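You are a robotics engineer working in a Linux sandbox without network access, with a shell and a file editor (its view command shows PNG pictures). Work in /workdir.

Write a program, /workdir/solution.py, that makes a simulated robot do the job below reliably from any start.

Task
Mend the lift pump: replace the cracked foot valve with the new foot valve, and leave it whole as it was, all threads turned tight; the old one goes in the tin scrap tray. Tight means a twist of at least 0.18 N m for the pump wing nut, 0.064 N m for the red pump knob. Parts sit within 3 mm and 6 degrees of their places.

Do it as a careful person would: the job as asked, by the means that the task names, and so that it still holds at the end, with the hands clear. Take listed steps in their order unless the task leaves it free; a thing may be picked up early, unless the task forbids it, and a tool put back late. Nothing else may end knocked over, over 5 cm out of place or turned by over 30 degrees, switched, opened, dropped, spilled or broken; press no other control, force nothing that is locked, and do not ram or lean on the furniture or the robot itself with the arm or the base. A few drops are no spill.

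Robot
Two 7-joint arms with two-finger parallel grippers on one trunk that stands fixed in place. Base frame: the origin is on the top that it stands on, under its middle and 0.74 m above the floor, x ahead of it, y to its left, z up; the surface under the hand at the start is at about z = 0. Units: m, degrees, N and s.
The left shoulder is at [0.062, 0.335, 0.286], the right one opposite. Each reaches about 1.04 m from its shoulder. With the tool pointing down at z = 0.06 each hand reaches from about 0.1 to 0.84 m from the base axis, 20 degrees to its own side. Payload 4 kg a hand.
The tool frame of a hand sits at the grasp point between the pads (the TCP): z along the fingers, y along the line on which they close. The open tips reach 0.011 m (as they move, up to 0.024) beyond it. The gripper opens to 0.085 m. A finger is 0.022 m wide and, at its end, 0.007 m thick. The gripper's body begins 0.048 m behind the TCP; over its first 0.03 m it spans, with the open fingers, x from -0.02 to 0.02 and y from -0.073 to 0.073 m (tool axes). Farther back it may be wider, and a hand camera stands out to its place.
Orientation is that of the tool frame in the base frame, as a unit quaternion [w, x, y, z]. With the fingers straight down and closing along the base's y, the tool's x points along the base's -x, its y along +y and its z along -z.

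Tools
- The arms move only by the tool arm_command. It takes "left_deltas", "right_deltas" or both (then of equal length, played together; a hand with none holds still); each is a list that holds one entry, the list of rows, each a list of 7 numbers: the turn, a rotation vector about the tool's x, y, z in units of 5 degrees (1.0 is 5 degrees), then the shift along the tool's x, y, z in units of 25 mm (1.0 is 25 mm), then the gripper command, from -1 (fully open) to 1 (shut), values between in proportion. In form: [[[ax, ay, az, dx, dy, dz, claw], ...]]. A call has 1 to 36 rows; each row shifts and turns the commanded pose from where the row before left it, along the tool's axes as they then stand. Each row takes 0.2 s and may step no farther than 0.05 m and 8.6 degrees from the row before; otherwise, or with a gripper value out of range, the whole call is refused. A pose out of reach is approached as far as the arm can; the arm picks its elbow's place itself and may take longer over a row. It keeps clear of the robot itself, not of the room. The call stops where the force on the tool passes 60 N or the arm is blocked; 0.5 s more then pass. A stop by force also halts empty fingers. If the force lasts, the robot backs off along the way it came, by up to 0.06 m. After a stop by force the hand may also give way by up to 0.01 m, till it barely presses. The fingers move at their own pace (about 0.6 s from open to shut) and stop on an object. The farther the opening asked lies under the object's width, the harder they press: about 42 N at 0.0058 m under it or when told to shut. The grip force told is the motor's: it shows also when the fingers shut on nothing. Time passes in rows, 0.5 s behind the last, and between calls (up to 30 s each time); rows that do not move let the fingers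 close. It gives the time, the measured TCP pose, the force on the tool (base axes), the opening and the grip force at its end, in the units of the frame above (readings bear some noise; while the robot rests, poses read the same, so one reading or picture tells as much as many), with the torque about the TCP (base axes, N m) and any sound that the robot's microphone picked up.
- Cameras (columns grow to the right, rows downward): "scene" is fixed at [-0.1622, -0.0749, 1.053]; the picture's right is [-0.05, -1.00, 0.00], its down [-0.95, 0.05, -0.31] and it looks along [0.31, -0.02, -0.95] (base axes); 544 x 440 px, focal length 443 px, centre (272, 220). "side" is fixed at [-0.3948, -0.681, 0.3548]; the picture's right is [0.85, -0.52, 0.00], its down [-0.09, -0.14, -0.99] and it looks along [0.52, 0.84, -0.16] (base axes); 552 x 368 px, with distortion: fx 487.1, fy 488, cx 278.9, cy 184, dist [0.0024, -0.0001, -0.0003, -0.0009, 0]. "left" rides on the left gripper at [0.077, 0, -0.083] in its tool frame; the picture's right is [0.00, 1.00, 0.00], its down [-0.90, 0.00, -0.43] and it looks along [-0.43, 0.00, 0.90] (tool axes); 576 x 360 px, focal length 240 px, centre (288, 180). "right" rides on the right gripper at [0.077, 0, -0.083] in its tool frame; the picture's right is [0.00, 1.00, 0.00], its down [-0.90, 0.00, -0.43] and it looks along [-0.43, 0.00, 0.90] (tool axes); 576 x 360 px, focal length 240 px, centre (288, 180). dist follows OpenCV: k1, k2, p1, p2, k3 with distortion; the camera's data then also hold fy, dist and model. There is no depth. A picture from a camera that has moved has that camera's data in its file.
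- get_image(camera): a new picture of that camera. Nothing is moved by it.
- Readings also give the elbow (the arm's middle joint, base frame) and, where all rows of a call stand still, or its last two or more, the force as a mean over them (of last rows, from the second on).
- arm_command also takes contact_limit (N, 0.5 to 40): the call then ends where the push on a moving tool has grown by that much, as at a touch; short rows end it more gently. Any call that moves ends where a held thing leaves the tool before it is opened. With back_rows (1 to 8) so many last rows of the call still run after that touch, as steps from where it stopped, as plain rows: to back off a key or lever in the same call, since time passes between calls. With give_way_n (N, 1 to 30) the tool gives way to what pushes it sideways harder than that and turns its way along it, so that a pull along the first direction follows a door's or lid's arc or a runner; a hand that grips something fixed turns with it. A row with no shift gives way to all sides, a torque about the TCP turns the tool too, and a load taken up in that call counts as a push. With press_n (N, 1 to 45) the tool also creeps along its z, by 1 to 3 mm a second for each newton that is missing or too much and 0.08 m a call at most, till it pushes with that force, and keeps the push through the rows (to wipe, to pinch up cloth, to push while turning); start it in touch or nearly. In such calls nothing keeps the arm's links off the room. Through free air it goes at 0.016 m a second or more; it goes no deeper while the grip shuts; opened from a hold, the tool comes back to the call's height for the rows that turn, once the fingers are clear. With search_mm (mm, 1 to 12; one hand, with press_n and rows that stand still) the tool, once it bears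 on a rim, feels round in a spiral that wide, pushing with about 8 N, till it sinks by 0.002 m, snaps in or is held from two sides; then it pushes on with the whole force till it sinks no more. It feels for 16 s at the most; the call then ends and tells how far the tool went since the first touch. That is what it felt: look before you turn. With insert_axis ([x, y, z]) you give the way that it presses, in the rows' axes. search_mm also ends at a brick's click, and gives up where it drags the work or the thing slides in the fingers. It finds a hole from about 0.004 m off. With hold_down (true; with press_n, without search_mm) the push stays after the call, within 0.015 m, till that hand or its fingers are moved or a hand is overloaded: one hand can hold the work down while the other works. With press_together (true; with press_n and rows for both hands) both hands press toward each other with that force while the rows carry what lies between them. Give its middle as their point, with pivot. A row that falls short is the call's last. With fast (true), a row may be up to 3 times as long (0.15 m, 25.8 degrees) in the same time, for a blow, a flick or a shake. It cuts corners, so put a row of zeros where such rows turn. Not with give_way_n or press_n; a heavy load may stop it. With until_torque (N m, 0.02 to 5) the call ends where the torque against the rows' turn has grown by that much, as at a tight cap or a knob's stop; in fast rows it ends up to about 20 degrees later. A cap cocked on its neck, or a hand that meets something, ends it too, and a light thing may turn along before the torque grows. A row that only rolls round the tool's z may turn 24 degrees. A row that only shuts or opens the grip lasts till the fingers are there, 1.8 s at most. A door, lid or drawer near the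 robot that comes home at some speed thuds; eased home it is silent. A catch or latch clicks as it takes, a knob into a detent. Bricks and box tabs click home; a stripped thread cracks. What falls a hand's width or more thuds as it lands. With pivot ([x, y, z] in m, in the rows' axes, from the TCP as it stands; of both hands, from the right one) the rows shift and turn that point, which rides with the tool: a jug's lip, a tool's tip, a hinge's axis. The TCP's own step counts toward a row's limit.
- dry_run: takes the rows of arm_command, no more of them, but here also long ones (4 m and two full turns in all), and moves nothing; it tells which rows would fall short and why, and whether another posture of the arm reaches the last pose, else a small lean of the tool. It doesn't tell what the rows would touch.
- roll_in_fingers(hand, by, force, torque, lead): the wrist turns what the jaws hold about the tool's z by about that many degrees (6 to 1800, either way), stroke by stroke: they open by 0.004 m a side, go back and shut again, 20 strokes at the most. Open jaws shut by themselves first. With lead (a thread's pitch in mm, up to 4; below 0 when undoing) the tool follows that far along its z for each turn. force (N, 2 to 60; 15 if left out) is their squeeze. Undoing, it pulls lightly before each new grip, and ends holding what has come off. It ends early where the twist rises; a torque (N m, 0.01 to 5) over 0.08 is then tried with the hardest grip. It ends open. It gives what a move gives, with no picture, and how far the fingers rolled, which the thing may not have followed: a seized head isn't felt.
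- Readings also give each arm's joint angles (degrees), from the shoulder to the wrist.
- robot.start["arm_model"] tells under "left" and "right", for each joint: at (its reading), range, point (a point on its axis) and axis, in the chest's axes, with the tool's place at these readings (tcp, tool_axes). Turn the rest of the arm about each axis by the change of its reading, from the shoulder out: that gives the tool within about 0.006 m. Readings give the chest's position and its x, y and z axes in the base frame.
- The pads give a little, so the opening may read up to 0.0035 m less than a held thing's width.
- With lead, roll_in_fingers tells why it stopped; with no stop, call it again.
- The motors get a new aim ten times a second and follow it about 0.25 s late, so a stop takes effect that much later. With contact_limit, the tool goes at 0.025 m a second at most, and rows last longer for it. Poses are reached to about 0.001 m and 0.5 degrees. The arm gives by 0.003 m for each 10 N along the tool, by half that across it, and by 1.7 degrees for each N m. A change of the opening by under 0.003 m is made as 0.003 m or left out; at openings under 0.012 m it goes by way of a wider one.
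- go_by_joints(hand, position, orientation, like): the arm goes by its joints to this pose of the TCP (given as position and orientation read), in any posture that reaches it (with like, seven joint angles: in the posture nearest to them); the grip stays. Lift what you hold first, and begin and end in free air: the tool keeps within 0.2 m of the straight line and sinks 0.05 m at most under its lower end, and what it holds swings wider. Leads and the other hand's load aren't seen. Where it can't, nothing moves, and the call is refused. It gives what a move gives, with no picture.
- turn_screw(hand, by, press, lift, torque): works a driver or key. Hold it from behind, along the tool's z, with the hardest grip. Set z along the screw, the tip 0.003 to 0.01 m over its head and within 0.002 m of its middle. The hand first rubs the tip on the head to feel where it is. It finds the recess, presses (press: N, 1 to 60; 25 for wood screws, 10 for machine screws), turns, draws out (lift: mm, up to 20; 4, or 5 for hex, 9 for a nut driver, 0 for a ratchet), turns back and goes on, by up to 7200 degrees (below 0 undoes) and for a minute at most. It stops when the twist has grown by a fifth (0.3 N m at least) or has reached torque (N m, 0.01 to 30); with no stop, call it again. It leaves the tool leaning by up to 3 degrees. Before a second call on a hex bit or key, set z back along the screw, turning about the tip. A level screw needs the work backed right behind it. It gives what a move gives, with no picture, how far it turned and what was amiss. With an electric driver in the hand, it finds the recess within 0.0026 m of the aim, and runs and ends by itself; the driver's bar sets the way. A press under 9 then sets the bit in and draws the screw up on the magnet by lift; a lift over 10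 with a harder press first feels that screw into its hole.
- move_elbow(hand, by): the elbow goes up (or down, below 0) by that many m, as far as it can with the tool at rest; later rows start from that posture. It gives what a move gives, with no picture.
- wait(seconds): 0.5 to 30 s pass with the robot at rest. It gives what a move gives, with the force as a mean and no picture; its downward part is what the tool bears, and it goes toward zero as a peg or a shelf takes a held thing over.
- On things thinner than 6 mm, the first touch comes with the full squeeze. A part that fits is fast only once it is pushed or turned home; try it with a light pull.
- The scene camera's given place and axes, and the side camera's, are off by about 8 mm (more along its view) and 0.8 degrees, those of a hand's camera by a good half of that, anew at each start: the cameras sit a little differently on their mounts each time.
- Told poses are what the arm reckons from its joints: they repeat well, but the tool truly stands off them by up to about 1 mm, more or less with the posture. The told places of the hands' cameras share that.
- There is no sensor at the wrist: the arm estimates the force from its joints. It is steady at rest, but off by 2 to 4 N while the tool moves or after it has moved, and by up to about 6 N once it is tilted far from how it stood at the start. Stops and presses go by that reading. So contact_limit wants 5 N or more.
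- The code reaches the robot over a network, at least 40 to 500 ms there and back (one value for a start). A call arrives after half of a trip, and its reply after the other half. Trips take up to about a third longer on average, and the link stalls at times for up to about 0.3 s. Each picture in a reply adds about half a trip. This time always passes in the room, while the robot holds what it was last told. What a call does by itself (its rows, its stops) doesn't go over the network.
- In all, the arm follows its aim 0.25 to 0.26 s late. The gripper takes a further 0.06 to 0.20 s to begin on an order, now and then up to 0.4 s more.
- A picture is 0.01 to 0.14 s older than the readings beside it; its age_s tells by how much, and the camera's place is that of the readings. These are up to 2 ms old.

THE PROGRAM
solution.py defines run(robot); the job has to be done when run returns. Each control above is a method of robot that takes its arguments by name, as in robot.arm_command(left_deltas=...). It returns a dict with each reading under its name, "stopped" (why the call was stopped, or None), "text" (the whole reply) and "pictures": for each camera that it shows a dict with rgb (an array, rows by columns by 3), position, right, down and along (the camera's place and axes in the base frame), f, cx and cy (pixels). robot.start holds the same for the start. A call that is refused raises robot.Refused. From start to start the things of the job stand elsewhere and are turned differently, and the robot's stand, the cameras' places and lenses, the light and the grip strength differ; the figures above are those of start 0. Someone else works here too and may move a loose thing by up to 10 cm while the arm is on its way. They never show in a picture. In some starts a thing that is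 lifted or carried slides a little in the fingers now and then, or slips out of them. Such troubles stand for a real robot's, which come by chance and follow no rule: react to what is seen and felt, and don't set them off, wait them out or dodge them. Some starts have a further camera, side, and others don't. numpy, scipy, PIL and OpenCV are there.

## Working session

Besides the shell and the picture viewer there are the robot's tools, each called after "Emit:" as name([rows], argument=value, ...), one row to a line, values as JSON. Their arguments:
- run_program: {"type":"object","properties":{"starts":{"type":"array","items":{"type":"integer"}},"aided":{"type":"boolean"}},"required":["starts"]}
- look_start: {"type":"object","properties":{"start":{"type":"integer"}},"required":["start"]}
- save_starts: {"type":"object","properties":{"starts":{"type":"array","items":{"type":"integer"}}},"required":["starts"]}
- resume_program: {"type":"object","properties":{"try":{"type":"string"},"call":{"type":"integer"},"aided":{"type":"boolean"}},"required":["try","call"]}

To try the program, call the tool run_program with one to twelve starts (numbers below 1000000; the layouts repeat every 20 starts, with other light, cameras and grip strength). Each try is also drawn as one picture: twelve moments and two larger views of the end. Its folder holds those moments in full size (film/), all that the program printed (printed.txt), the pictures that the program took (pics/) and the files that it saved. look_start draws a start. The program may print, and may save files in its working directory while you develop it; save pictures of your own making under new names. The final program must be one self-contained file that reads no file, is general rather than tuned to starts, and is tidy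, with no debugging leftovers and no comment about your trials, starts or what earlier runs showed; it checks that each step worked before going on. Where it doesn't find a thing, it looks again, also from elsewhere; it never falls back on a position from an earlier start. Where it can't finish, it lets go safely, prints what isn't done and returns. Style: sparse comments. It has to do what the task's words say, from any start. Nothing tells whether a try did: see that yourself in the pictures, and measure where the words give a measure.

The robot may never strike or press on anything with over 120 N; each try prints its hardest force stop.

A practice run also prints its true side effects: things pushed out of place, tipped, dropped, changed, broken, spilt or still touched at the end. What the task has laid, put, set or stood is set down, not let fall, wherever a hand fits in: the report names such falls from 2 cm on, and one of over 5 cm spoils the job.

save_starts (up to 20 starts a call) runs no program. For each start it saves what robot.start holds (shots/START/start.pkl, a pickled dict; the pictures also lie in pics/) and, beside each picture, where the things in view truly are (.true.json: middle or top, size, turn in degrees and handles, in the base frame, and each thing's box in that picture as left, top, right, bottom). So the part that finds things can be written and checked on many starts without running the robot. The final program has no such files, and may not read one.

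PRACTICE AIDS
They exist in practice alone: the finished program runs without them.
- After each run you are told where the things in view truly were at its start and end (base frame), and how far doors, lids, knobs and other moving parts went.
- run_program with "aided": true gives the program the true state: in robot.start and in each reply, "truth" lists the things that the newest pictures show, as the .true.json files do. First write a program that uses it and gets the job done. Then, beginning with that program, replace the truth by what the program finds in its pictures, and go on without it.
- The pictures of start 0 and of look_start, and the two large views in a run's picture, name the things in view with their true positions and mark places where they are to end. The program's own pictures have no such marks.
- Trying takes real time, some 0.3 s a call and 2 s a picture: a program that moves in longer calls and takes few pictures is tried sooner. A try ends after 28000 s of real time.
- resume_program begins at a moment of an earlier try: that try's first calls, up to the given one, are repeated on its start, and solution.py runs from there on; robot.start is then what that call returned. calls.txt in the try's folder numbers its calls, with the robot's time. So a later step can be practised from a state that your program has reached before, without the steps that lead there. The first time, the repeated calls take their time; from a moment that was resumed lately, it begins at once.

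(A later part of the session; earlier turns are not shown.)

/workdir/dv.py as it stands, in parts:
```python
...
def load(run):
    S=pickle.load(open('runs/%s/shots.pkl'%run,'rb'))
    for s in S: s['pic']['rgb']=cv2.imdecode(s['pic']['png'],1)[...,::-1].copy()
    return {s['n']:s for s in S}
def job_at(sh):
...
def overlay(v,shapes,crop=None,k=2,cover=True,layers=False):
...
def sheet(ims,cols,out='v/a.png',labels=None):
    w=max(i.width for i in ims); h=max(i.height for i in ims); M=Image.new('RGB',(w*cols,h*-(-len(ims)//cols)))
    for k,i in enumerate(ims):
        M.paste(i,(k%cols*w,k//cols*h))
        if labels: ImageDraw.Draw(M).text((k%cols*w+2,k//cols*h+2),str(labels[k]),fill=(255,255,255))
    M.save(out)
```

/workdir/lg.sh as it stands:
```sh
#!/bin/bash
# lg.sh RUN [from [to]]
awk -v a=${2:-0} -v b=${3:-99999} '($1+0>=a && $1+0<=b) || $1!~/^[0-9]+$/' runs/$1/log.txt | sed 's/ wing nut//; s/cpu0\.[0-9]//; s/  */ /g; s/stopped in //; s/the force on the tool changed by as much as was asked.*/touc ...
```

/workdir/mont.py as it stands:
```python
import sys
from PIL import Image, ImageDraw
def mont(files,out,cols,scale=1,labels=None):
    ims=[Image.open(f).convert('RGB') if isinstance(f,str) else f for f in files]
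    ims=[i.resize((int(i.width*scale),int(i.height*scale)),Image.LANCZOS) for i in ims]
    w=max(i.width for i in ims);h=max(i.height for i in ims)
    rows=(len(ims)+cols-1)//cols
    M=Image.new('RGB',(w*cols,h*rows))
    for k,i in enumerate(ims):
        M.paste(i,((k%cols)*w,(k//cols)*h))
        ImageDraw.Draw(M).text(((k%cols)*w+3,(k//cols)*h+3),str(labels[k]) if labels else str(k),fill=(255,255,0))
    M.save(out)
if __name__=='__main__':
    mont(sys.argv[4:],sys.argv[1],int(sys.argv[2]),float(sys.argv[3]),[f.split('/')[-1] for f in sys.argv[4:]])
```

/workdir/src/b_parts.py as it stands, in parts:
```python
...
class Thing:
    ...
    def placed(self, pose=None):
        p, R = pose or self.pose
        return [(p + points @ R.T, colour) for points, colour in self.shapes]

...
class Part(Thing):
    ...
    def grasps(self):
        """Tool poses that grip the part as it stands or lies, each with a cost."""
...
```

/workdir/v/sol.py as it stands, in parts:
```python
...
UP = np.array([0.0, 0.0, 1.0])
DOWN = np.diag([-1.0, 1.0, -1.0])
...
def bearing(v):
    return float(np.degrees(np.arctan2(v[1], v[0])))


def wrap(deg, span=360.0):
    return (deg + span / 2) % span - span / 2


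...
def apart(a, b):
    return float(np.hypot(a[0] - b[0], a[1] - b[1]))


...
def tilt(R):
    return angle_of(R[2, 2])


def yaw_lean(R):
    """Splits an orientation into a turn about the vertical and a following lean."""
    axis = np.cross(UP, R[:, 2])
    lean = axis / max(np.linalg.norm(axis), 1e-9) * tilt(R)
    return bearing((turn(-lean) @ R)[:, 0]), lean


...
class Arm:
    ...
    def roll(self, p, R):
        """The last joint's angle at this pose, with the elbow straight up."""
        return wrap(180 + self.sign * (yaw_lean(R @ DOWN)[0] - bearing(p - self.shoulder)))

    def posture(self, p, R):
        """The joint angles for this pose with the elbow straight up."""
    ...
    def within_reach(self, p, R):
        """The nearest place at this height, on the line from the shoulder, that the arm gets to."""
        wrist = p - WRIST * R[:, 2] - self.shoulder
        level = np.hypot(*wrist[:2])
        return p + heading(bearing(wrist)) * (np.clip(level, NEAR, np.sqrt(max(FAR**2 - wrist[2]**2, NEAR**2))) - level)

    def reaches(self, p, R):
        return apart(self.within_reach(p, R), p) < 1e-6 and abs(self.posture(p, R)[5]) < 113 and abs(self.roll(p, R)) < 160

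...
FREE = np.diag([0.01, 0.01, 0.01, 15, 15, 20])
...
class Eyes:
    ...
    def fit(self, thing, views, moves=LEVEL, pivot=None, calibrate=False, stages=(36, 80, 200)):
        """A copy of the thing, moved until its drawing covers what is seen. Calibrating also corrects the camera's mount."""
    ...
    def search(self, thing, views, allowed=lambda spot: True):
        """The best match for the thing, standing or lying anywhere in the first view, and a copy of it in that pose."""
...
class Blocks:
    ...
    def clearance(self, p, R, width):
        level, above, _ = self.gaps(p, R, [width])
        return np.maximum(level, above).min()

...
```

```bash
cd /workdir; grep -n "== step" runs/030_start6/log.txt | tail -4; W=200 ./lg.sh 030_start6 | awk '/step 9/{f=1} f' | grep -v "match" | head -120
```

```text
133:216 383s == step 8 close
148:234 407s == step 9 fasten first wing nut
239:405 749s == step 10 fasten second wing nut
255:440 825s == step 11 <lambda>
234 407s == step 9 fasten first
241 422s examine 1.0 first [605.6 531.3 0. ] y-67 t0 ERR [ 0.6 -0.7 0. ] dy0.6 (true y-68 t0) | l g33.7 F[ 2 -2 -1] 
244 428s grip first [605.6 531.3 0. ] y-67 t0 ERR [ 0.6 -0.7 0. ] dy0.6 (true y-68 t0) | l g14.8 F[ 1 -1 -1] 
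248 435s check_grip first [328.9 -20.9 30.1] y-139 t0 ERR [-1.1 -0.8 -0.9] dy-3.9 (true y-135 t0) | l g14.8 F[ 0 -2 -2] 
250 438s stop: row 1 (left): touch
250 438s lower -0.0012 first [330. -20.3 -1.2] y-135 t0 ERR [ -0. -0.3 -32.2] dy-0.1 (true y-135 t0) | l g14.8 F[0 0 0] 
252 440s release first [330. -20.3 0. ] y-135 t0 ERR [ -0. -0.3 -31. ] dy-0.1 (true y-135 t0) | l g34.0 F[ 1 -2 -2] 
253 440s examine 1.0 first [331.7 -20.9 0. ] y-131 t0 ERR [-0.3 -1.9 0. ] dy-0.3 (true y-131 t0) | l g34.0 F[ 1 -2 -2] 
260 456s examine 1.0 first [331.9 -19.1 0. ] y-131 t0 ERR [-0.1 -0.1 0. ] dy-0.3 (true y-131 t0) | r g34.0 F[1 0 1] 
263 461s grip first [331.9 -19.1 0. ] y-131 t0 ERR [-0.1 -0.1 0. ] dy-0.3 (true y-131 t0) | r g14.8 F[0 1 1] 
267 465s check_grip first [210.9 -0.7 171.9] y-70 t0 ERR [ 0.9 0.3 -0.1] dy0.3 (true y-70 t0) | r g14.8 F[1 1 0] 
269 468s stop: row 1 (right): touch
269 468s lower -0.0008 first [209.8 -0.5 147.2] y-70 t0 ERR [ -0.2 0.5 -24.8] dy0.2 (true y-70 t0) | r g14.8 F[1 1 0] 
269 468s insert 1.0 first [209.8 -0.5 147.2] y-70 t0 ERR [ -0.2 0.5 -24.8] dy0.2 (true y-70 t0) | r g14.8 F[1 1 0] 
272 472s pull 0.0 first [210.4 -0.6 147.4] y-140 t0 ERR [ 0.4 0.4 -24.6] dy-69.9 (true y-70 t0) | r g14.8 F[ 1 2 -6] 
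274 475s release first [210.4 -0.6 148. ] y-140 t0 ERR [ 0.4 0.4 -24. ] dy-69.9 (true y-70 t0) | r g33.7 F[0 1 0] 
275 475s examine 1.0 first [209.9 -1.2 148. ] y-134 t0 ERR [-0.1 -0.2 0. ] dy-0.3 (true y-134 t0) | r g33.7 F[0 1 0] 
275 475s start_thread first [209.9 -1.2 148. ] y-134 t0 ERR [-0.1 -0.2 0. ] dy-0.3 (true y-134 t0) | r g33.7 F[0 1 0] 
277 479s finger first [209.9 -1.2 148. ] y-134 t0 ERR [-0.1 -0.2 0. ] dy-0.3 (true y-134 t0) | r g0.0 F[0 1 0] 
280 511s stop: row 10 (right): touch
283 513s examine 0.0 first [210.9 -1. 142.8] y-146 t0 ERR [ 0.9 -0. -0.2] dy-14.3 (true y-132 t0) | r g0.0 F[1 2 0] 
287 518s finger first [210.9 -1. 142.8] y-146 t0 ERR [ 0.9 -0. -0.2] dy-14.3 (true y-132 t0) | r g0.0 F[0 1 0] 
293 540s examine 1.0 first [210.5 -1.2 147.8] y-139 t0 ERR [ 0.5 -0.2 -0.2] dy0.2 (true y-139 t0) | r g34.0 F[0 1 0] 
296 545s grip first [210.7 -1.1 147.8] y-139 t0 ERR [ 0.7 -0.1 -0.2] dy0.2 (true y-139 t0) | r g14.8 F[-2 2 0] 
298 549s pull 1.0 first [210.6 -1.3 152.2] y-48 t0 ERR [ 0.7 -0.2 4.2] dy-88.8 (true y-139 t0) | r g14.8 F[ 0 1 -1] 
302 554s check_grip first [330.9 -20.7 29.6] y-135 t0 ERR [ 0.9 0.3 -0.4] dy-0.2 (true y-135 t0) | r g14.8 F[ 1 2 -1] 
304 556s stop: row 1 (right): touch
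304 556s lower -0.0005 first [330.2 -20. -0.5] y-135 t0 ERR [ 0.2 1. -30.5] dy-0.1 (true y-135 t0) | r g14.8 F[0 0 2] 
306 558s release first [330.2 -20. 0. ] y-135 t0 ERR [ 0.2 1. -30. ] dy-0.1 (true y-135 t0) | r g34.0 F[0 0 0] 
307 558s examine 1.0 first [330.5 -20.2 0. ] y-135 t0 ERR [ 0.5 -0.2 0. ] dy-0.4 (true y-135 t0) | r g34.0 F[0 0 0] 
307 558s fasten RAISED Retry the first did not come tight on the cover
310 563s recover | r g45.9 F[1 0 0] 
313 565s examine 1.0 first [330.5 -20.1 0. ] y-135 t0 ERR [ 0.5 -0.1 0. ] dy-0.3 (true y-135 t0) | r g34.0 F[0 1 0] 
316 570s grip first [330.5 -20.1 0. ] y-135 t0 ERR [ 0.5 -0.1 0. ] dy-0.3 (true y-135 t0) | r g14.8 F[2 1 2] 
320 574s check_grip first [211.2 -0.8 171.9] y-69 t0 ERR [ 0.1 0.2 -0.1] dy-0.4 (true y-69 t0) | r g14.8 F[0 1 0] 
322 576s stop: row 1 (right): touch
322 576s lower 0.0002 first [210.1 -0.9 148.2] y-70 t0 ERR [ -1. 0.1 -23.8] dy-1.0 (true y-69 t0) | r g14.8 F[0 2 1] 
322 576s insert 1.0 first [210.1 -0.9 148.2] y-70 t0 ERR [ -1. 0.1 -23.8] dy-1.0 (true y-69 t0) | r g14.8 F[0 2 1] 
325 581s pull 0.0 first [210. -0.8 147.9] y-140 t0 ERR [ -0.9 0.2 -24.1] dy-71.2 (true y-69 t0) | r g14.8 F[-2 1 1] 
327 583s release first [210. -0.8 148. ] y-140 t0 ERR [ -1. 0.2 -24. ] dy-71.2 (true y-69 t0) | r g34.0 F[0 1 0] 
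328 583s examine 1.0 first [210.5 -1. 148. ] y-140 t0 ERR [ 0.5 -0. 0. ] dy-0.3 (true y-140 t0) | r g34.0 F[0 1 0] 
328 583s start_thread first [210.5 -1. 148. ] y-140 t0 ERR [ 0.5 -0. 0. ] dy-0.3 (true y-140 t0) | r g34.0 F[0 1 0] 
330 587s finger first [210.5 -1. 148. ] y-140 t0 ERR [ 0.5 -0. 0. ] dy-0.3 (true y-140 t0) | r g0.0 F[1 1 0] 
333 619s stop: row 10 (right): touch
336 621s examine 0.0 first [210.9 -1. 142.8] y-152 t0 ERR [ 0.9 -0. -0.2] dy-35.3 (true y-117 t0) | r g0.0 F[1 1 0] 
340 626s finger first [210.9 -1. 142.8] y-152 t0 ERR [ 0.9 -0. -0.2] dy-35.3 (true y-117 t0) | r g0.0 F[0 0 0] 
346 647s examine 1.0 first [210.7 -0.9 147.8] y-139 t0 ERR [ 0.7 0.1 -0.2] dy-0.5 (true y-139 t0) | r g34.0 F[-1 1 0] 
349 653s grip first [210.8 -1. 147.8] y-139 t0 ERR [ 0.8 0. -0.2] dy-0.5 (true y-139 t0) | r g14.8 F[-2 2 1] 
351 657s pull 1.0 first [211.9 -1. 152.4] y-48 t0 ERR [ 1.9 -0. 4.4] dy-88.9 (true y-139 t0) | r g14.8 F[ 1 1 -1] 
355 662s check_grip first [330.5 -20.3 28.9] y-135 t0 ERR [ 0.5 0.6 -0.1] dy0.0 (true y-135 t0) | r g14.8 F[0 0 0] 
357 664s stop: row 1 (right): touch
357 664s lower -0.0002 first [ 3.309e+02 -1.980e+01 -2.000e-01] y-135 t0 ERR [ 0.9 1.1 -29.2] dy0.2 (true y-135 t0) | r g14.8 F[0 1 1] 
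359 667s release first [330.9 -19.8 0. ] y-135 t0 ERR [ 0.9 1.2 -29. ] dy0.2 (true y-135 t0) | r g34.0 F[ 0 0 -1] 
360 667s examine 1.0 first [331.3 -20. -0. ] y-135 t0 ERR [ 0.3 -0. 0. ] dy-0.1 (true y-135 t0) | r g34.0 F[ 0 0 -1] 
360 667s fasten RAISED Retry the first did not come tight on the cover
363 671s recover | r g45.9 F[ 0 1 -1] 
366 673s examine 1.0 first [330.8 -20.6 0. ] y-135 t0 ERR [-0.2 -0.6 0. ] dy0.1 (true y-135 t0) | r g34.0 F[1 1 0] 
369 678s grip first [330.8 -20.6 0. ] y-135 t0 ERR [-0.2 -0.6 0. ] dy0.1 (true y-135 t0) | r g14.8 F[1 1 0] 
373 682s check_grip first [210.6 -0.5 171.8] y-68 t0 ERR [-0.4 -0.4 -0.2] dy2.5 (true y-70 t0) | r g14.8 F[0 1 0] 
375 685s stop: row 1 (right): touch
375 685s lower 0.0001 first [210.3 -1.5 148.1] y-70 t0 ERR [ -0.7 -1.6 -23.9] dy0.1 (true y-70 t0) | r g14.8 F[1 1 1] 
375 685s insert 1.0 first [210.3 -1.5 148.1] y-70 t0 ERR [ -0.7 -1.6 -23.9] dy0.1 (true y-70 t0) | r g14.8 F[1 1 1] 
378 689s pull 0.0 first [209.8 -1.4 147.6] y-140 t0 ERR [ -1.2 -1.4 -24.4] dy-70.0 (true y-70 t0) | r g14.8 F[-2 0 1] 
380 691s release first [209.8 -1.4 148. ] y-140 t0 ERR [ -1.2 -1.4 -24. ] dy-70.0 (true y-70 t0) | r g34.0 F[ 0 0 -1] 
381 691s examine 1.0 first [210.2 -0.8 148. ] y-140 t0 ERR [0.2 0.2 0. ] dy-0.6 (true y-139 t0) | r g34.0 F[ 0 0 -1] 
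381 691s start_thread first [210.2 -0.8 148. ] y-140 t0 ERR [0.2 0.2 0. ] dy-0.6 (true y-139 t0) | r g34.0 F[ 0 0 -1] 
383 696s finger first [210.2 -0.8 148. ] y-140 t0 ERR [0.2 0.2 0. ] dy-0.6 (true y-139 t0) | r g0.0 F[ 1 0 -1] 
386 729s stop: row 10 (right): touch
405 749s fasten first [210.9 -1. 142. ] y-107 t0 ERR [ 0.9 -0. -6. ] dy32.4 (true y-139 t0) | r g0.0 F[0 2 0] 
405 749s == step 10 fasten second
408 753s examine 1.0 second [330.9 55.8 0. ] y-179 t0 ERR [-0.1 0.8 0. ] dy0.1 (true y-179 t0) | r g34.0 F[-1 0 0] 
411 758s grip second [330.9 55.8 0. ] y-179 t0 ERR [-0.1 0.8 0. ] dy0.1 (true y-179 t0) | r g14.8 F[1 1 1] 
415 764s check_grip second [210.3 110.6 172.1] y-70 t0 ERR [0.3 0.6 0.1] dy-0.4 (true y-70 t0) | r g14.8 F[1 0 0] 
417 766s stop: row 1 (right): touch
417 766s lower 0.0 second [210.3 110.6 148. ] y-70 t0 ERR [ 0.3 0.6 -24. ] dy0.0 (true y-70 t0) | r g14.8 F[0 1 1] 
417 766s insert 1.0 second [210.3 110.6 148. ] y-70 t0 ERR [ 0.3 0.6 -24. ] dy0.0 (true y-70 t0) | r g14.8 F[0 1 1] 
420 771s pull 0.0 second [209.7 110.7 147.8] y-140 t0 ERR [ -0.3 0.7 -24.2] dy-70.2 (true y-70 t0) | r g14.8 F[-1 2 0] 
422 773s release second [209.7 110.7 148. ] y-140 t0 ERR [ -0.3 0.7 -24. ] dy-70.2 (true y-70 t0) | r g33.7 F[1 1 0] 
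423 773s examine 1.0 second [210.2 110.7 148. ] y-132 t0 ERR [ 0.2 -0.3 0. ] dy-0.1 (true y-132 t0) | r g33.7 F[1 1 0] 
423 773s start_thread second [210.2 110.7 148. ] y-132 t0 ERR [ 0.2 -0.3 0. ] dy-0.1 (true y-132 t0) | r g33.7 F[1 1 0] 
425 777s finger second [210.2 110.7 148. ] y-132 t0 ERR [ 0.2 -0.3 0. ] dy-0.1 (true y-132 t0) | r g0.0 F[-1 2 1] 
440 825s fasten second [210.5 111. 142. ] y-119 t0 ERR [ 0.5 -0. -6. ] dy12.9 (true y-132 t0) | r g0.0 F[1 1 0] 
440 825s == step 11 <lambda>
```

```bash
cd /workdir; ls runs/030_start6; sed -n '278,284p' runs/030_start6/calls.txt | cut -c1-600; sed -n '385,405p' runs/030_start6/calls.txt | cut -c1-300; W=200 ./lg.sh 030_start6 216 234
```

```text
calls.txt
film
film.png
log.txt
pics
printed.txt
shots.pkl
snaps.pkl
solution.py
278 492.9 s arm_command
279 506.8 s arm_command
280 511.1 s arm_command
281 512.2 s arm_command
282 513.4 s arm_command
283 513.5 s get_image
284 513.9 s dry_run
385 724.3 s arm_command
386 728.6 s arm_command
387 729.6 s arm_command
388 730.7 s arm_command
389 731.8 s arm_command
390 732.8 s arm_command
391 733.9 s arm_command
392 735.0 s arm_command
393 736.0 s arm_command
394 737.1 s arm_command
395 738.2 s arm_command
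396 739.2 s arm_command
397 740.3 s arm_command
398 741.4 s arm_command
399 742.5 s arm_command
400 743.5 s arm_command
401 744.6 s arm_command
402 745.6 s arm_command
403 746.8 s arm_command
404 747.9 s arm_command
405 749.1 s arm_command
216 383s match 0.83 of 1 barrel
216 383s examine 1.0 barrel [210. 54.3 30. ] y-90 t0 ERR [0.5 0.3 0. ] dy0.9 (true y-91 t0) | r g75.5 F[1 2 0] 
216 383s == step 8 close
219 388s match 0.94 of 1 plunger
219 388s examine 1.0 plunger [376.4 -50.6 -0. ] y-120 t0 ERR [0.4 0.4 0. ] dy0.2 (true y-120 t0) | r g65.5 F[ 0 1 -1] 
222 394s grip plunger [376.4 -50.6 -0. ] y-120 t0 ERR [0.4 0.4 0. ] dy0.2 (true y-120 t0) | r g37.7 F[1 0 2] 
226 398s match 0.85 of 1 plunger
226 398s check_grip plunger [210.3 55.6 140.2] y-90 t0 ERR [0.9 0.6 0.2] dy0.1 (true y-90 t0) | r g37.7 F[ 0 1 -5] 
228 401s lower -0.0056 plunger [210. 54.8 79.4] y-90 t0 ERR [ 0.3 0. -60.6] dy-0.0 (true y-90 t0) | r g37.7 F[ 0 1 -2] 
228 401s insert 1.0 plunger [210. 54.8 79.4] y-90 t0 ERR [ 0.3 0. -60.6] dy-0.0 (true y-90 t0) | r g37.7 F[ 0 1 -2] 
229 401s match 0.87 of 4 plunger
229 401s cover_is_down 1.0 plunger [210. 54.8 79.4] y-90 t0 ERR [ 0.3 0. -0.6] dy-0.0 (true y-90 t0) | r g37.7 F[ 0 1 -2] 
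231 404s stop: row 1 (right): touch
231 404s lower -0.0003 plunger [210.2 55. 51.7] y-90 t0 ERR [ 0.5 0.2 -28.3] dy-0.0 (true y-90 t0) | r g37.7 F[ 1 1 -3] 
233 407s release plunger [210.2 55. 52. ] y-90 t0 ERR [ 0.2 -0. -28. ] dy-0.0 (true y-90 t0) | r g65.1 F[1 1 0] 
234 407s match 0.88 of 1 plunger
234 407s examine 1.0 plunger [210.3 55.4 52. ] y-89 t0 ERR [-0.7 0.4 0. ] dy1.5 (true y-90 t0) | r g65.1 F[1 1 0] 
234 407s == step 9 fasten first
```

```bash
cd /workdir; cat > t10.py <<'E'
from dv import *
S=load('030_start6')
ims=[Image.fromarray(S[n]['pic']['rgb']) for n in (275,283,336,423)]
sheet(ims,2)
for n in (283,):
    for o in S[n]['truth']: print(o)
E
python3 t10.py | cut -c1-300
```

```text
{'name': 'new foot valve', 'centre': [0.21, 0.055, 0.041], 'size': [0.032, 0.032, 0.022], 'yaw': -20.0, 'tilt': 0, 'foot_top_z': [0.03, 0.052]}
{'name': 'pump barrel', 'centre': [0.19, 0.054, 0.075], 'size': [0.05, 0.088, 0.09], 'yaw': -91.0, 'tilt': 0, 'foot_top_z': [0.03, 0.12]}
{'name': 'pump plunger', 'centre': [0.211, 0.055, 0.119], 'size': [0.042, 0.041, 0.134], 'yaw': -90.0, 'tilt': 0, 'foot_top_z': [0.052, 0.186]}
{'name': 'white rod guide', 'centre': [0.211, 0.055, 0.128], 'size': [0.05, 0.049, 0.018], 'yaw': -90.0, 'tilt': 4, 'foot_top_z': [0.116, 0.139]}
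{'name': 'pump cover', 'centre': [0.211, 0.055, 0.147], 'size': [0.138, 0.054, 0.02], 'yaw': -90.0, 'tilt': 4, 'foot_top_z': [0.131, 0.162]}
{'name': 'pump wing nut', 'centre': [0.331, 0.055, 0.011], 'size': [0.038, 0.015, 0.022], 'yaw': -179.0, 'tilt': 0, 'foot_top_z': [0.0, 0.022]}
{'name': 'pump wing nut', 'centre': [0.21, -0.001, 0.154], 'size': [0.038, 0.015, 0.022], 'yaw': -132.0, 'tilt': 0, 'foot_top_z': [0.143, 0.165]}
{'name': 'red pump knob', 'centre': [0.211, 0.055, 0.195], 'size': [0.038, 0.038, 0.031], 'yaw': -90.0, 'tilt': 0, 'foot_top_z': [0.179, 0.21]}
{'name': 'tin scrap tray', 'top': [0.317, 0.229, 0.004], 'size': [0.09, 0.08], 'yaw': -63.0}
{'name': 'tin scrap tray', 'centre': [0.317, 0.229, 0.012], 'size': [0.1, 0.09, 0.024], 'yaw': -63.0, 'tilt': 0, 'foot_top_z': [0.0, 0.024]}
{'name': 'leaflet', 'centre': [0.62, -0.005, 0.133], 'size': [0.42, 0.193, 0.265], 'yaw': -89.0, 'tilt': 0, 'foot_top_z': [0.0, 0.265]}
```

View /workdir/v/a.png

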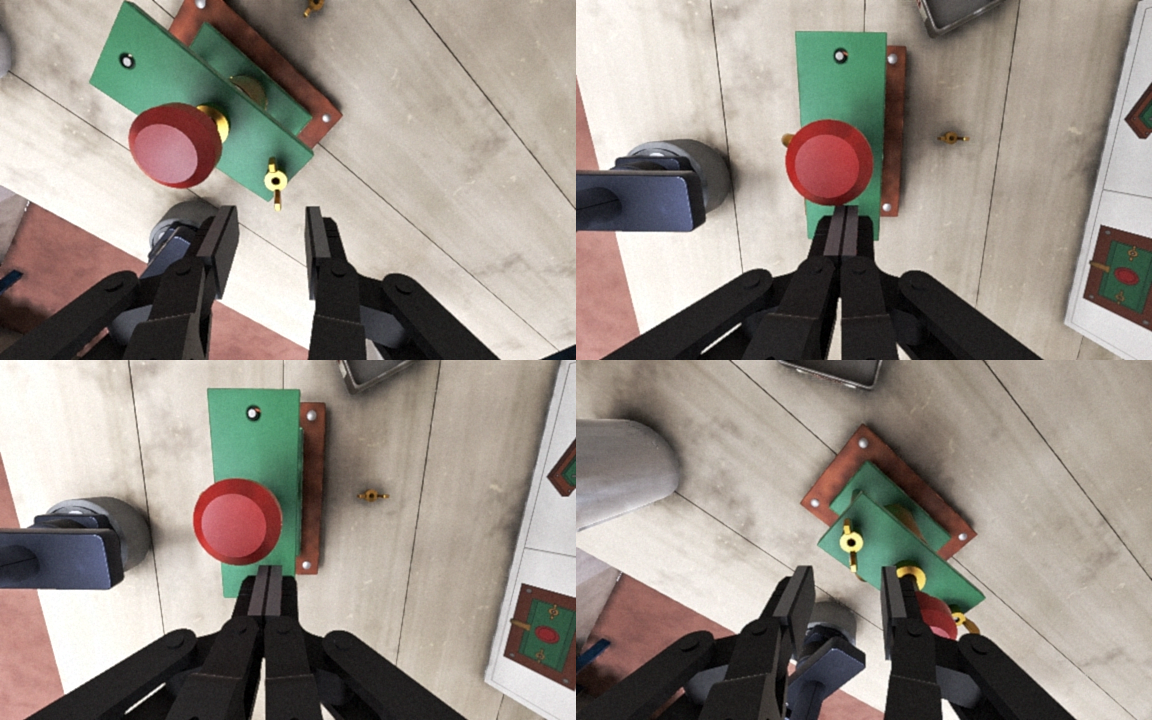

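```bash
cd /workdir; cat > t10.py <<'E'
from dv import *
import sys
for run in sys.argv[1:]:
  S=load(run); print(run)
  for n,s in S.items():
    for o in s['truth'] or []:
        if 'cover' in o['name'] and n>200 and apart(o['centre'],pickle.loads(s['state'])['things'][0]['p'])<0.01: print(n,s['tag'],o['centre'],o['yaw'],o['tilt'],o['foot_top_z'])
E
python3 t10.py 030_start6 030_start10 030_start23| cut -c1-300
```

```text
030_start6
226 check_grip plunger [0.21, 0.055, 0.189] -90.0 0 [0.178, 0.199]
229 cover_is_down plunger [0.211, 0.055, 0.147] -90.0 5 [0.131, 0.163]
234 examine plunger [0.211, 0.055, 0.147] -90.0 5 [0.131, 0.163]
241 examine first wing nut [0.211, 0.055, 0.147] -90.0 5 [0.131, 0.163]
248 check_grip first wing nut [0.211, 0.055, 0.147] -90.0 5 [0.131, 0.163]
253 examine first wing nut [0.211, 0.055, 0.147] -90.0 5 [0.131, 0.163]
260 examine first wing nut [0.211, 0.055, 0.147] -90.0 5 [0.131, 0.163]
267 check_grip first wing nut [0.211, 0.055, 0.147] -90.0 5 [0.131, 0.163]
275 examine first wing nut [0.211, 0.055, 0.147] -90.0 5 [0.131, 0.163]
283 examine first wing nut [0.211, 0.055, 0.147] -90.0 4 [0.131, 0.162]
293 examine first wing nut [0.211, 0.055, 0.147] -90.0 4 [0.131, 0.162]
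302 check_grip first wing nut [0.211, 0.055, 0.147] -90.0 4 [0.131, 0.162]
307 examine first wing nut [0.211, 0.055, 0.147] -90.0 4 [0.131, 0.162]
313 examine first wing nut [0.211, 0.055, 0.147] -90.0 4 [0.131, 0.162]
320 check_grip first wing nut [0.211, 0.055, 0.147] -90.0 4 [0.131, 0.162]
328 examine first wing nut [0.211, 0.055, 0.147] -90.0 4 [0.131, 0.162]
336 examine first wing nut [0.211, 0.055, 0.147] -90.0 4 [0.131, 0.162]
346 examine first wing nut [0.21, 0.055, 0.147] -90.0 5 [0.131, 0.162]
355 check_grip first wing nut [0.21, 0.055, 0.147] -90.0 5 [0.131, 0.162]
360 examine first wing nut [0.21, 0.055, 0.147] -90.0 5 [0.131, 0.162]
366 examine first wing nut [0.21, 0.055, 0.147] -90.0 5 [0.131, 0.162]
373 check_grip first wing nut [0.21, 0.055, 0.147] -90.0 5 [0.131, 0.162]
381 examine first wing nut [0.21, 0.055, 0.147] -90.0 5 [0.131, 0.162]
408 examine second wing nut [0.211, 0.056, 0.142] -90.0 0 [0.132, 0.152]
415 check_grip second wing nut [0.211, 0.056, 0.142] -90.0 0 [0.132, 0.152]
423 examine second wing nut [0.211, 0.056, 0.142] -90.0 0 [0.132, 0.152]
030_start10
202 check_grip first wing nut [0.354, 0.089, 0.142] -180.0 0 [0.132, 0.152]
210 examine first wing nut [0.354, 0.089, 0.142] -180.0 0 [0.132, 0.152]
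230 examine second wing nut [0.354, 0.089, 0.142] -180.0 0 [0.132, 0.152]
237 check_grip second wing nut [0.354, 0.089, 0.142] -180.0 0 [0.132, 0.152]
245 examine second wing nut [0.354, 0.089, 0.142] -180.0 0 [0.132, 0.152]
030_start23
209 examine second wing nut [0.454, 0.09, 0.142] 180.0 0 [0.132, 0.152]
216 check_grip second wing nut [0.454, 0.09, 0.142] 180.0 0 [0.132, 0.152]
225 examine second wing nut [0.454, 0.09, 0.142] 180.0 0 [0.132, 0.152]
```

```bash
cd /workdir; W=200 ./lg.sh 030_start10 | awk '/step 9/{f=1} f' | grep -v "match" | head -60
```

```text
160 286s == step 9 fasten first
163 291s examine 1.0 first [414. -31. 0.] y-151 t0 ERR [-0. -0. 0.] dy-0.2 (true y-151 t0) | r g33.8 F[ 2 0 -1] 
166 296s grip first [414. -31. 0.] y-151 t0 ERR [-0. -0. 0.] dy-0.2 (true y-151 t0) | r g14.8 F[0 0 1] 
170 301s check_grip first [298.7 90.3 171.6] y-156 t0 ERR [-0.3 1.3 -0.4] dy3.7 (true y-160 t0) | r g14.8 F[ 0 -1 -1] 
172 304s stop: row 1 (right): touch
172 304s lower -0.0006 first [298.8 90.4 147.4] y-160 t0 ERR [ -0.2 1.4 -24.6] dy0.4 (true y-160 t0) | r g14.8 F[ 2 0 -1] 
172 304s insert 1.0 first [298.8 90.4 147.4] y-160 t0 ERR [ -0.2 1.4 -24.6] dy0.4 (true y-160 t0) | r g14.8 F[ 2 0 -1] 
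174 308s pull 1.0 first [298.7 89.4 154.1] y131 t0 ERR [ -0.4 0.3 -17.9] dy-69.3 (true y-160 t0) | r g14.8 F[ 0 0 -2] 
177 311s check_grip first [298.7 90.1 174.6] y-162 t0 ERR [-0.3 0.1 -0.4] dy0.1 (true y-162 t0) | r g14.8 F[ 2 -2 -1] 
179 314s stop: row 1 (right): touch
179 314s lower -0.0003 first [298.4 90. 147.7] y-160 t0 ERR [ -0.6 -0. -27.3] dy2.1 (true y-162 t0) | r g14.1 F[ 1 0 -1] 
179 314s insert 1.0 first [298.4 90. 147.7] y-160 t0 ERR [ -0.6 -0. -27.3] dy2.1 (true y-162 t0) | r g14.1 F[ 1 0 -1] 
181 318s pull 1.0 first [298.3 89.3 154.2] y130 t0 ERR [ -0.7 -0.6 -20.8] dy-68.0 (true y-162 t0) | r g14.1 F[ 1 -1 -1] 
183 322s start_thread RAISED Retry the first does not take the thread
183 322s fasten RAISED Retry the first does not take the thread
187 326s check_grip first [355. -30.2 30.2] y-147 t0 ERR [-0. -0.2 -0.8] dy-19.2 (true y-128 t0) | r g14.1 F[0 0 0] 
189 330s stop: row 1 (right): touch
189 330s lower -0.0007 first [354.4 -30.7 -0.7] y-149 t0 ERR [ -0.5 -0.6 -31.7] dy-20.7 (true y-128 t0) | r g14.1 F[0 0 1] 
191 333s release first [354.4 -30.7 0. ] y-149 t0 ERR [ -0.6 -0.7 -31. ] dy-20.7 (true y-128 t0) | r g33.8 F[1 0 0] 
192 333s examine 1.0 first [354.4 -30.9 0. ] y-130 t0 ERR [-0.6 0.1 -0. ] dy-1.3 (true y-129 t0) | r g33.8 F[1 0 0] 
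192 333s recover | r g33.8 F[1 0 0] 
195 336s examine 1.0 first [354.6 -30.8 0. ] y-129 t0 ERR [-0.4 0.2 -0. ] dy-0.2 (true y-129 t0) | r g33.8 F[0 0 1] 
198 342s grip first [354.6 -30.8 0. ] y-129 t0 ERR [-0.4 0.2 -0. ] dy-0.2 (true y-129 t0) | r g14.8 F[ 1 0 -1] 
202 348s check_grip first [298.3 89.2 172.8] y-158 t0 ERR [ 0.3 0.2 -0.2] dy1.7 (true y-160 t0) | r g14.8 F[ 2 -1 -1] 
204 351s stop: row 1 (right): touch
204 351s lower 0.0003 first [298.5 90.1 148.3] y-160 t0 ERR [ 0.6 1.1 -24.7] dy0.5 (true y-160 t0) | r g14.8 F[1 0 0] 
204 351s insert 1.0 first [298.5 90.1 148.3] y-160 t0 ERR [ 0.6 1.1 -24.7] dy0.5 (true y-160 t0) | r g14.8 F[1 0 0] 
207 355s pull 0.0 first [298.5 90.1 148. ] y131 t0 ERR [ 0.4 1.1 -25. ] dy-69.5 (true y-160 t0) | r g14.8 F[ 3 4 -2] 
209 358s release first [298.5 90.1 148. ] y131 t0 ERR [ 0.5 1.1 -25. ] dy-69.5 (true y-160 t0) | r g33.4 F[ 1 -1 -1] 
210 358s examine 1.0 first [298.1 90.1 148. ] y136 t0 ERR [-0.9 0.1 0. ] dy-0.1 (true y136 t0) | r g33.4 F[ 1 -1 -1] 
210 358s start_thread first [298.1 90.1 148. ] y136 t0 ERR [-0.9 0.1 0. ] dy-0.1 (true y136 t0) | r g33.4 F[ 1 -1 -1] 
212 362s finger first [298.1 90.1 148. ] y136 t0 ERR [-0.9 0.1 0. ] dy-0.1 (true y136 t0) | r g0.0 F[ 2 -1 0] 
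227 413s fasten first [298.5 89.3 142. ] y159 t0 ERR [-0.5 -0.7 -6. ] dy22.9 (true y136 t0) | r g0.0 F[2 0 0] 
227 413s == step 10 fasten second
230 417s examine 1.0 second [294.1 209.6 0. ] y-90 t0 ERR [-0.9 -0.4 0. ] dy-0.1 (true y-90 t0) | r g33.8 F[ 2 -1 1] 
233 423s grip second [294.1 209.6 0. ] y-90 t0 ERR [-0.9 -0.4 0. ] dy-0.1 (true y-90 t0) | r g14.8 F[ 0 -1 0] 
237 428s check_grip second [411.8 90.3 171.6] y-159 t0 ERR [-0.2 0.2 -0.4] dy0.8 (true y-160 t0) | r g14.8 F[ 0 -1 -2] 
239 431s stop: row 1 (right): touch
239 431s lower -0.0007 second [410.6 90.3 147.3] y-160 t0 ERR [ -1.4 0.2 -24.7] dy0.3 (true y-160 t0) | r g14.8 F[ 2 0 -1] 
239 431s insert 1.0 second [410.6 90.3 147.3] y-160 t0 ERR [ -1.4 0.2 -24.7] dy0.3 (true y-160 t0) | r g14.8 F[ 2 0 -1] 
242 436s pull 0.0 second [410.5 90.5 147.1] y130 t0 ERR [ -1.5 0.5 -24.9] dy-69.7 (true y-160 t0) | r g14.8 F[ 2 2 -2] 
244 439s release second [410.5 90.5 148. ] y130 t0 ERR [ -1.5 0.5 -24. ] dy-69.7 (true y-160 t0) | r g33.8 F[ 0 0 -1] 
245 439s examine 1.0 second [410.2 89.5 148. ] y131 t0 ERR [-0.8 -0.5 0. ] dy0.5 (true y130 t0) | r g33.8 F[ 0 0 -1] 
245 439s start_thread second [410.2 89.5 148. ] y131 t0 ERR [-0.8 -0.5 0. ] dy0.5 (true y130 t0) | r g33.8 F[ 0 0 -1] 
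247 444s finger second [410.2 89.5 148. ] y131 t0 ERR [-0.8 -0.5 0. ] dy0.5 (true y130 t0) | r g0.0 F[1 0 0] 
261 494s fasten second [410.5 90. 142. ] y149 t0 ERR [-0.5 0. -6. ] dy18.5 (true y130 t0) | r g0.0 F[ 2 1 -1] 
261 494s == step 11 <lambda>
```

```bash
cd /workdir; W=200 ./lg.sh 030_start1 | awk '/step 4/{f=1} f' | head -60; cat runs/030_start1/printed.txt
```

```text
80 160s == step 4 take_off barrel
83 166s match 0.77 of 1 barrel
83 166s examine 1.0 barrel [210.5 55.6 30. ] y-90 t0 ERR [1. 0.6 0. ] dy-0.0 (true y-90 t0) | r g75.2 F[-1 1 2] 
86 172s grip barrel [210.5 55.6 30. ] y-90 t0 ERR [1. 0.6 0. ] dy-0.0 (true y-90 t0) | r g50.2 F[0 1 2] 
94 185s TOPPLED barrel
97 189s recover | r g85.1 F[-1 1 2] 
100 192s match 0.93 of 7 barrel
100 192s match 0.00 of 1 barrel
109 204s match 0.88 of 7 barrel
109 204s match 0.88 of 7 barrel
109 204s match 0.88 of 3 barrel
109 204s match 0.90 of 1 barrel
109 204s study 1.0 barrel [ 402.4 -182.6 23.8] y5 t91 ERR [11.3 4.9 21.7] dy-22.7 (true y-152 t90) | r g85.1 F[0 2 2] cpu2.2
109 204s hunt barrel [ 402.4 -182.6 23.8] y5 t91 ERR [11.3 4.9 21.7] dy-22.7 (true y-152 t90) | r g85.1 F[0 2 2] cpu2.5
112 210s recover | r g85.1 F[-1 1 2] 
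115 215s recover | r g85.1 F[-1 2 2] 
Trying again: test drop
Stopped, as no hand gets there. Not done: take off the barrel; put the cracked valve in the tray; put in the new valve; put in the barrel; put on the plunger and cover; tighten the first wing nut; tighten the second wing nut; take the hand away.
```

```bash
cd /workdir; cat > t10.py <<'E'
from dv import *
S=load('030_start1')
print([ (n,s['tag']) for n,s in S.items() if n>94])
ns=[n for n in S if n>100]
views=[]
for n in ns:
    job,v=job_at(S[n]); views.append(v)
for o in S[ns[-1]]['truth']:
    if 'barrel' in o['name']: print(o)
part=job.barrel
g=job.eyes.search(part,views)
print(g[0],g[1].p,g[1].R.round(2))
f=job.eyes.fit(job.eyes.fit(g[1],views),views,FREE); print(f.p,f.R.round(2))
part.pose=f.pose; part.seen=True
sheet([overlay(v,f.placed(),None,1) for v in views],2)
blocks=job.room.blocks([part])
for arm in job.arms:
  for p,R,c in part.grasps():
    print(arm.side,(p*1000).round(),round(yaw_lean(R@DOWN)[0]),round(tilt(R@DOWN)),round(c,1),arm.reaches(p,R),arm.reaches(p+UP*.05,R),round(arm.roll(p,R)),round(blocks.clearance(p,R,part.opening)*1000),round(arm.posture(p,R)[5]), round(apart(arm.within_reach(p,R),p),3)) if arm.side=='right' and abs(wrap(yaw_lean(R@DOWN)[0]-bearing(part.R[:,2]),180))<3 else 0
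print([(t.name,t.p.round(3),t.seen) for t in job.room.things])
E
python3 t10.py | cut -c1-600
```

```text
[(100, 'hunt barrel'), (103, 'study barrel'), (106, 'study barrel'), (109, 'study barrel')]
{'name': 'pump barrel', 'centre': [0.363, -0.151, 0.019], 'size': [0.05, 0.088, 0.09], 'yaw': -152.0, 'tilt': 90, 'foot_top_z': [-0.019, 0.056]}
0.8772637844085693 [ 0.4023983  -0.18260997  0.025     ] [[ 0.88  0.   -0.48]
 [ 0.48  0.    0.88]
 [ 0.   -1.    0.  ]]
[ 0.40232796 -0.18260817  0.02353802] [[ 0.81  0.35 -0.47]
 [ 0.44  0.17  0.88]
 [ 0.39 -0.92 -0.02]]
right [ 365. -112.   34.] -62 0 14.0 True True 82 -23 25 0.0
right [ 366. -114.   34.] -62 12 32.0 True True 82 -23 26 0.0
right [ 364. -110.   34.] -62 12 7.0 True True 81 -23 31 0.0
right [ 367. -116.   33.] -62 25 51.5 True True 82 -23 35 0.0
right [ 362. -108.   33.] -62 25 0.5 True True 81 -23 43 0.0
right [ 368. -118.   32.] -62 36 68.0 True True 83 -26 45 0.0
right [ 361. -106.   32.] -62 36 0.0 True True 81 -23 53 0.0
right [ 365. -112.   34.] 118 0 74.0 True True -98 -23 25 0.0
right [ 364. -110.   34.] 118 12 56.0 True True -99 -23 31 0.0
right [ 366. -114.   34.] 118 12 92.0 True True -98 -23 26 0.0
right [ 362. -108.   33.] 118 25 36.5 True True -99 -23 43 0.0
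right [ 367. -116.   33.] 118 25 111.5 True True -98 -23 35 0.0
right [ 361. -106.   32.] 118 36 20.0 True True -99 -23 53 0.0
right [ 368. -118.   32.] 118 36 128.0 True True -97 -26 45 0.0
[('pump', array([0.212, 0.055, 0.   ]), True), ('scrap tray', array([0.187, 0.245, 0.   ]), True), ('leaflet', array([0.532, 0.062, 0.   ]), True), ('plunger', array([0.362, 0.19 , 0.   ]), True), ('barrel', array([ 0.402, -0.183,  0.024]), True), ('first wing nut', array([0.333, 0.055, 0.   ]), True), ('second wing nut', array([ 0.332, -0.035,  0.   ]), True), ('cracked valve', array([0.212, 0.055, 0.03 ]), True), ('new valve', array([ 0.297, -0.182,  0.   ]), True)]
```

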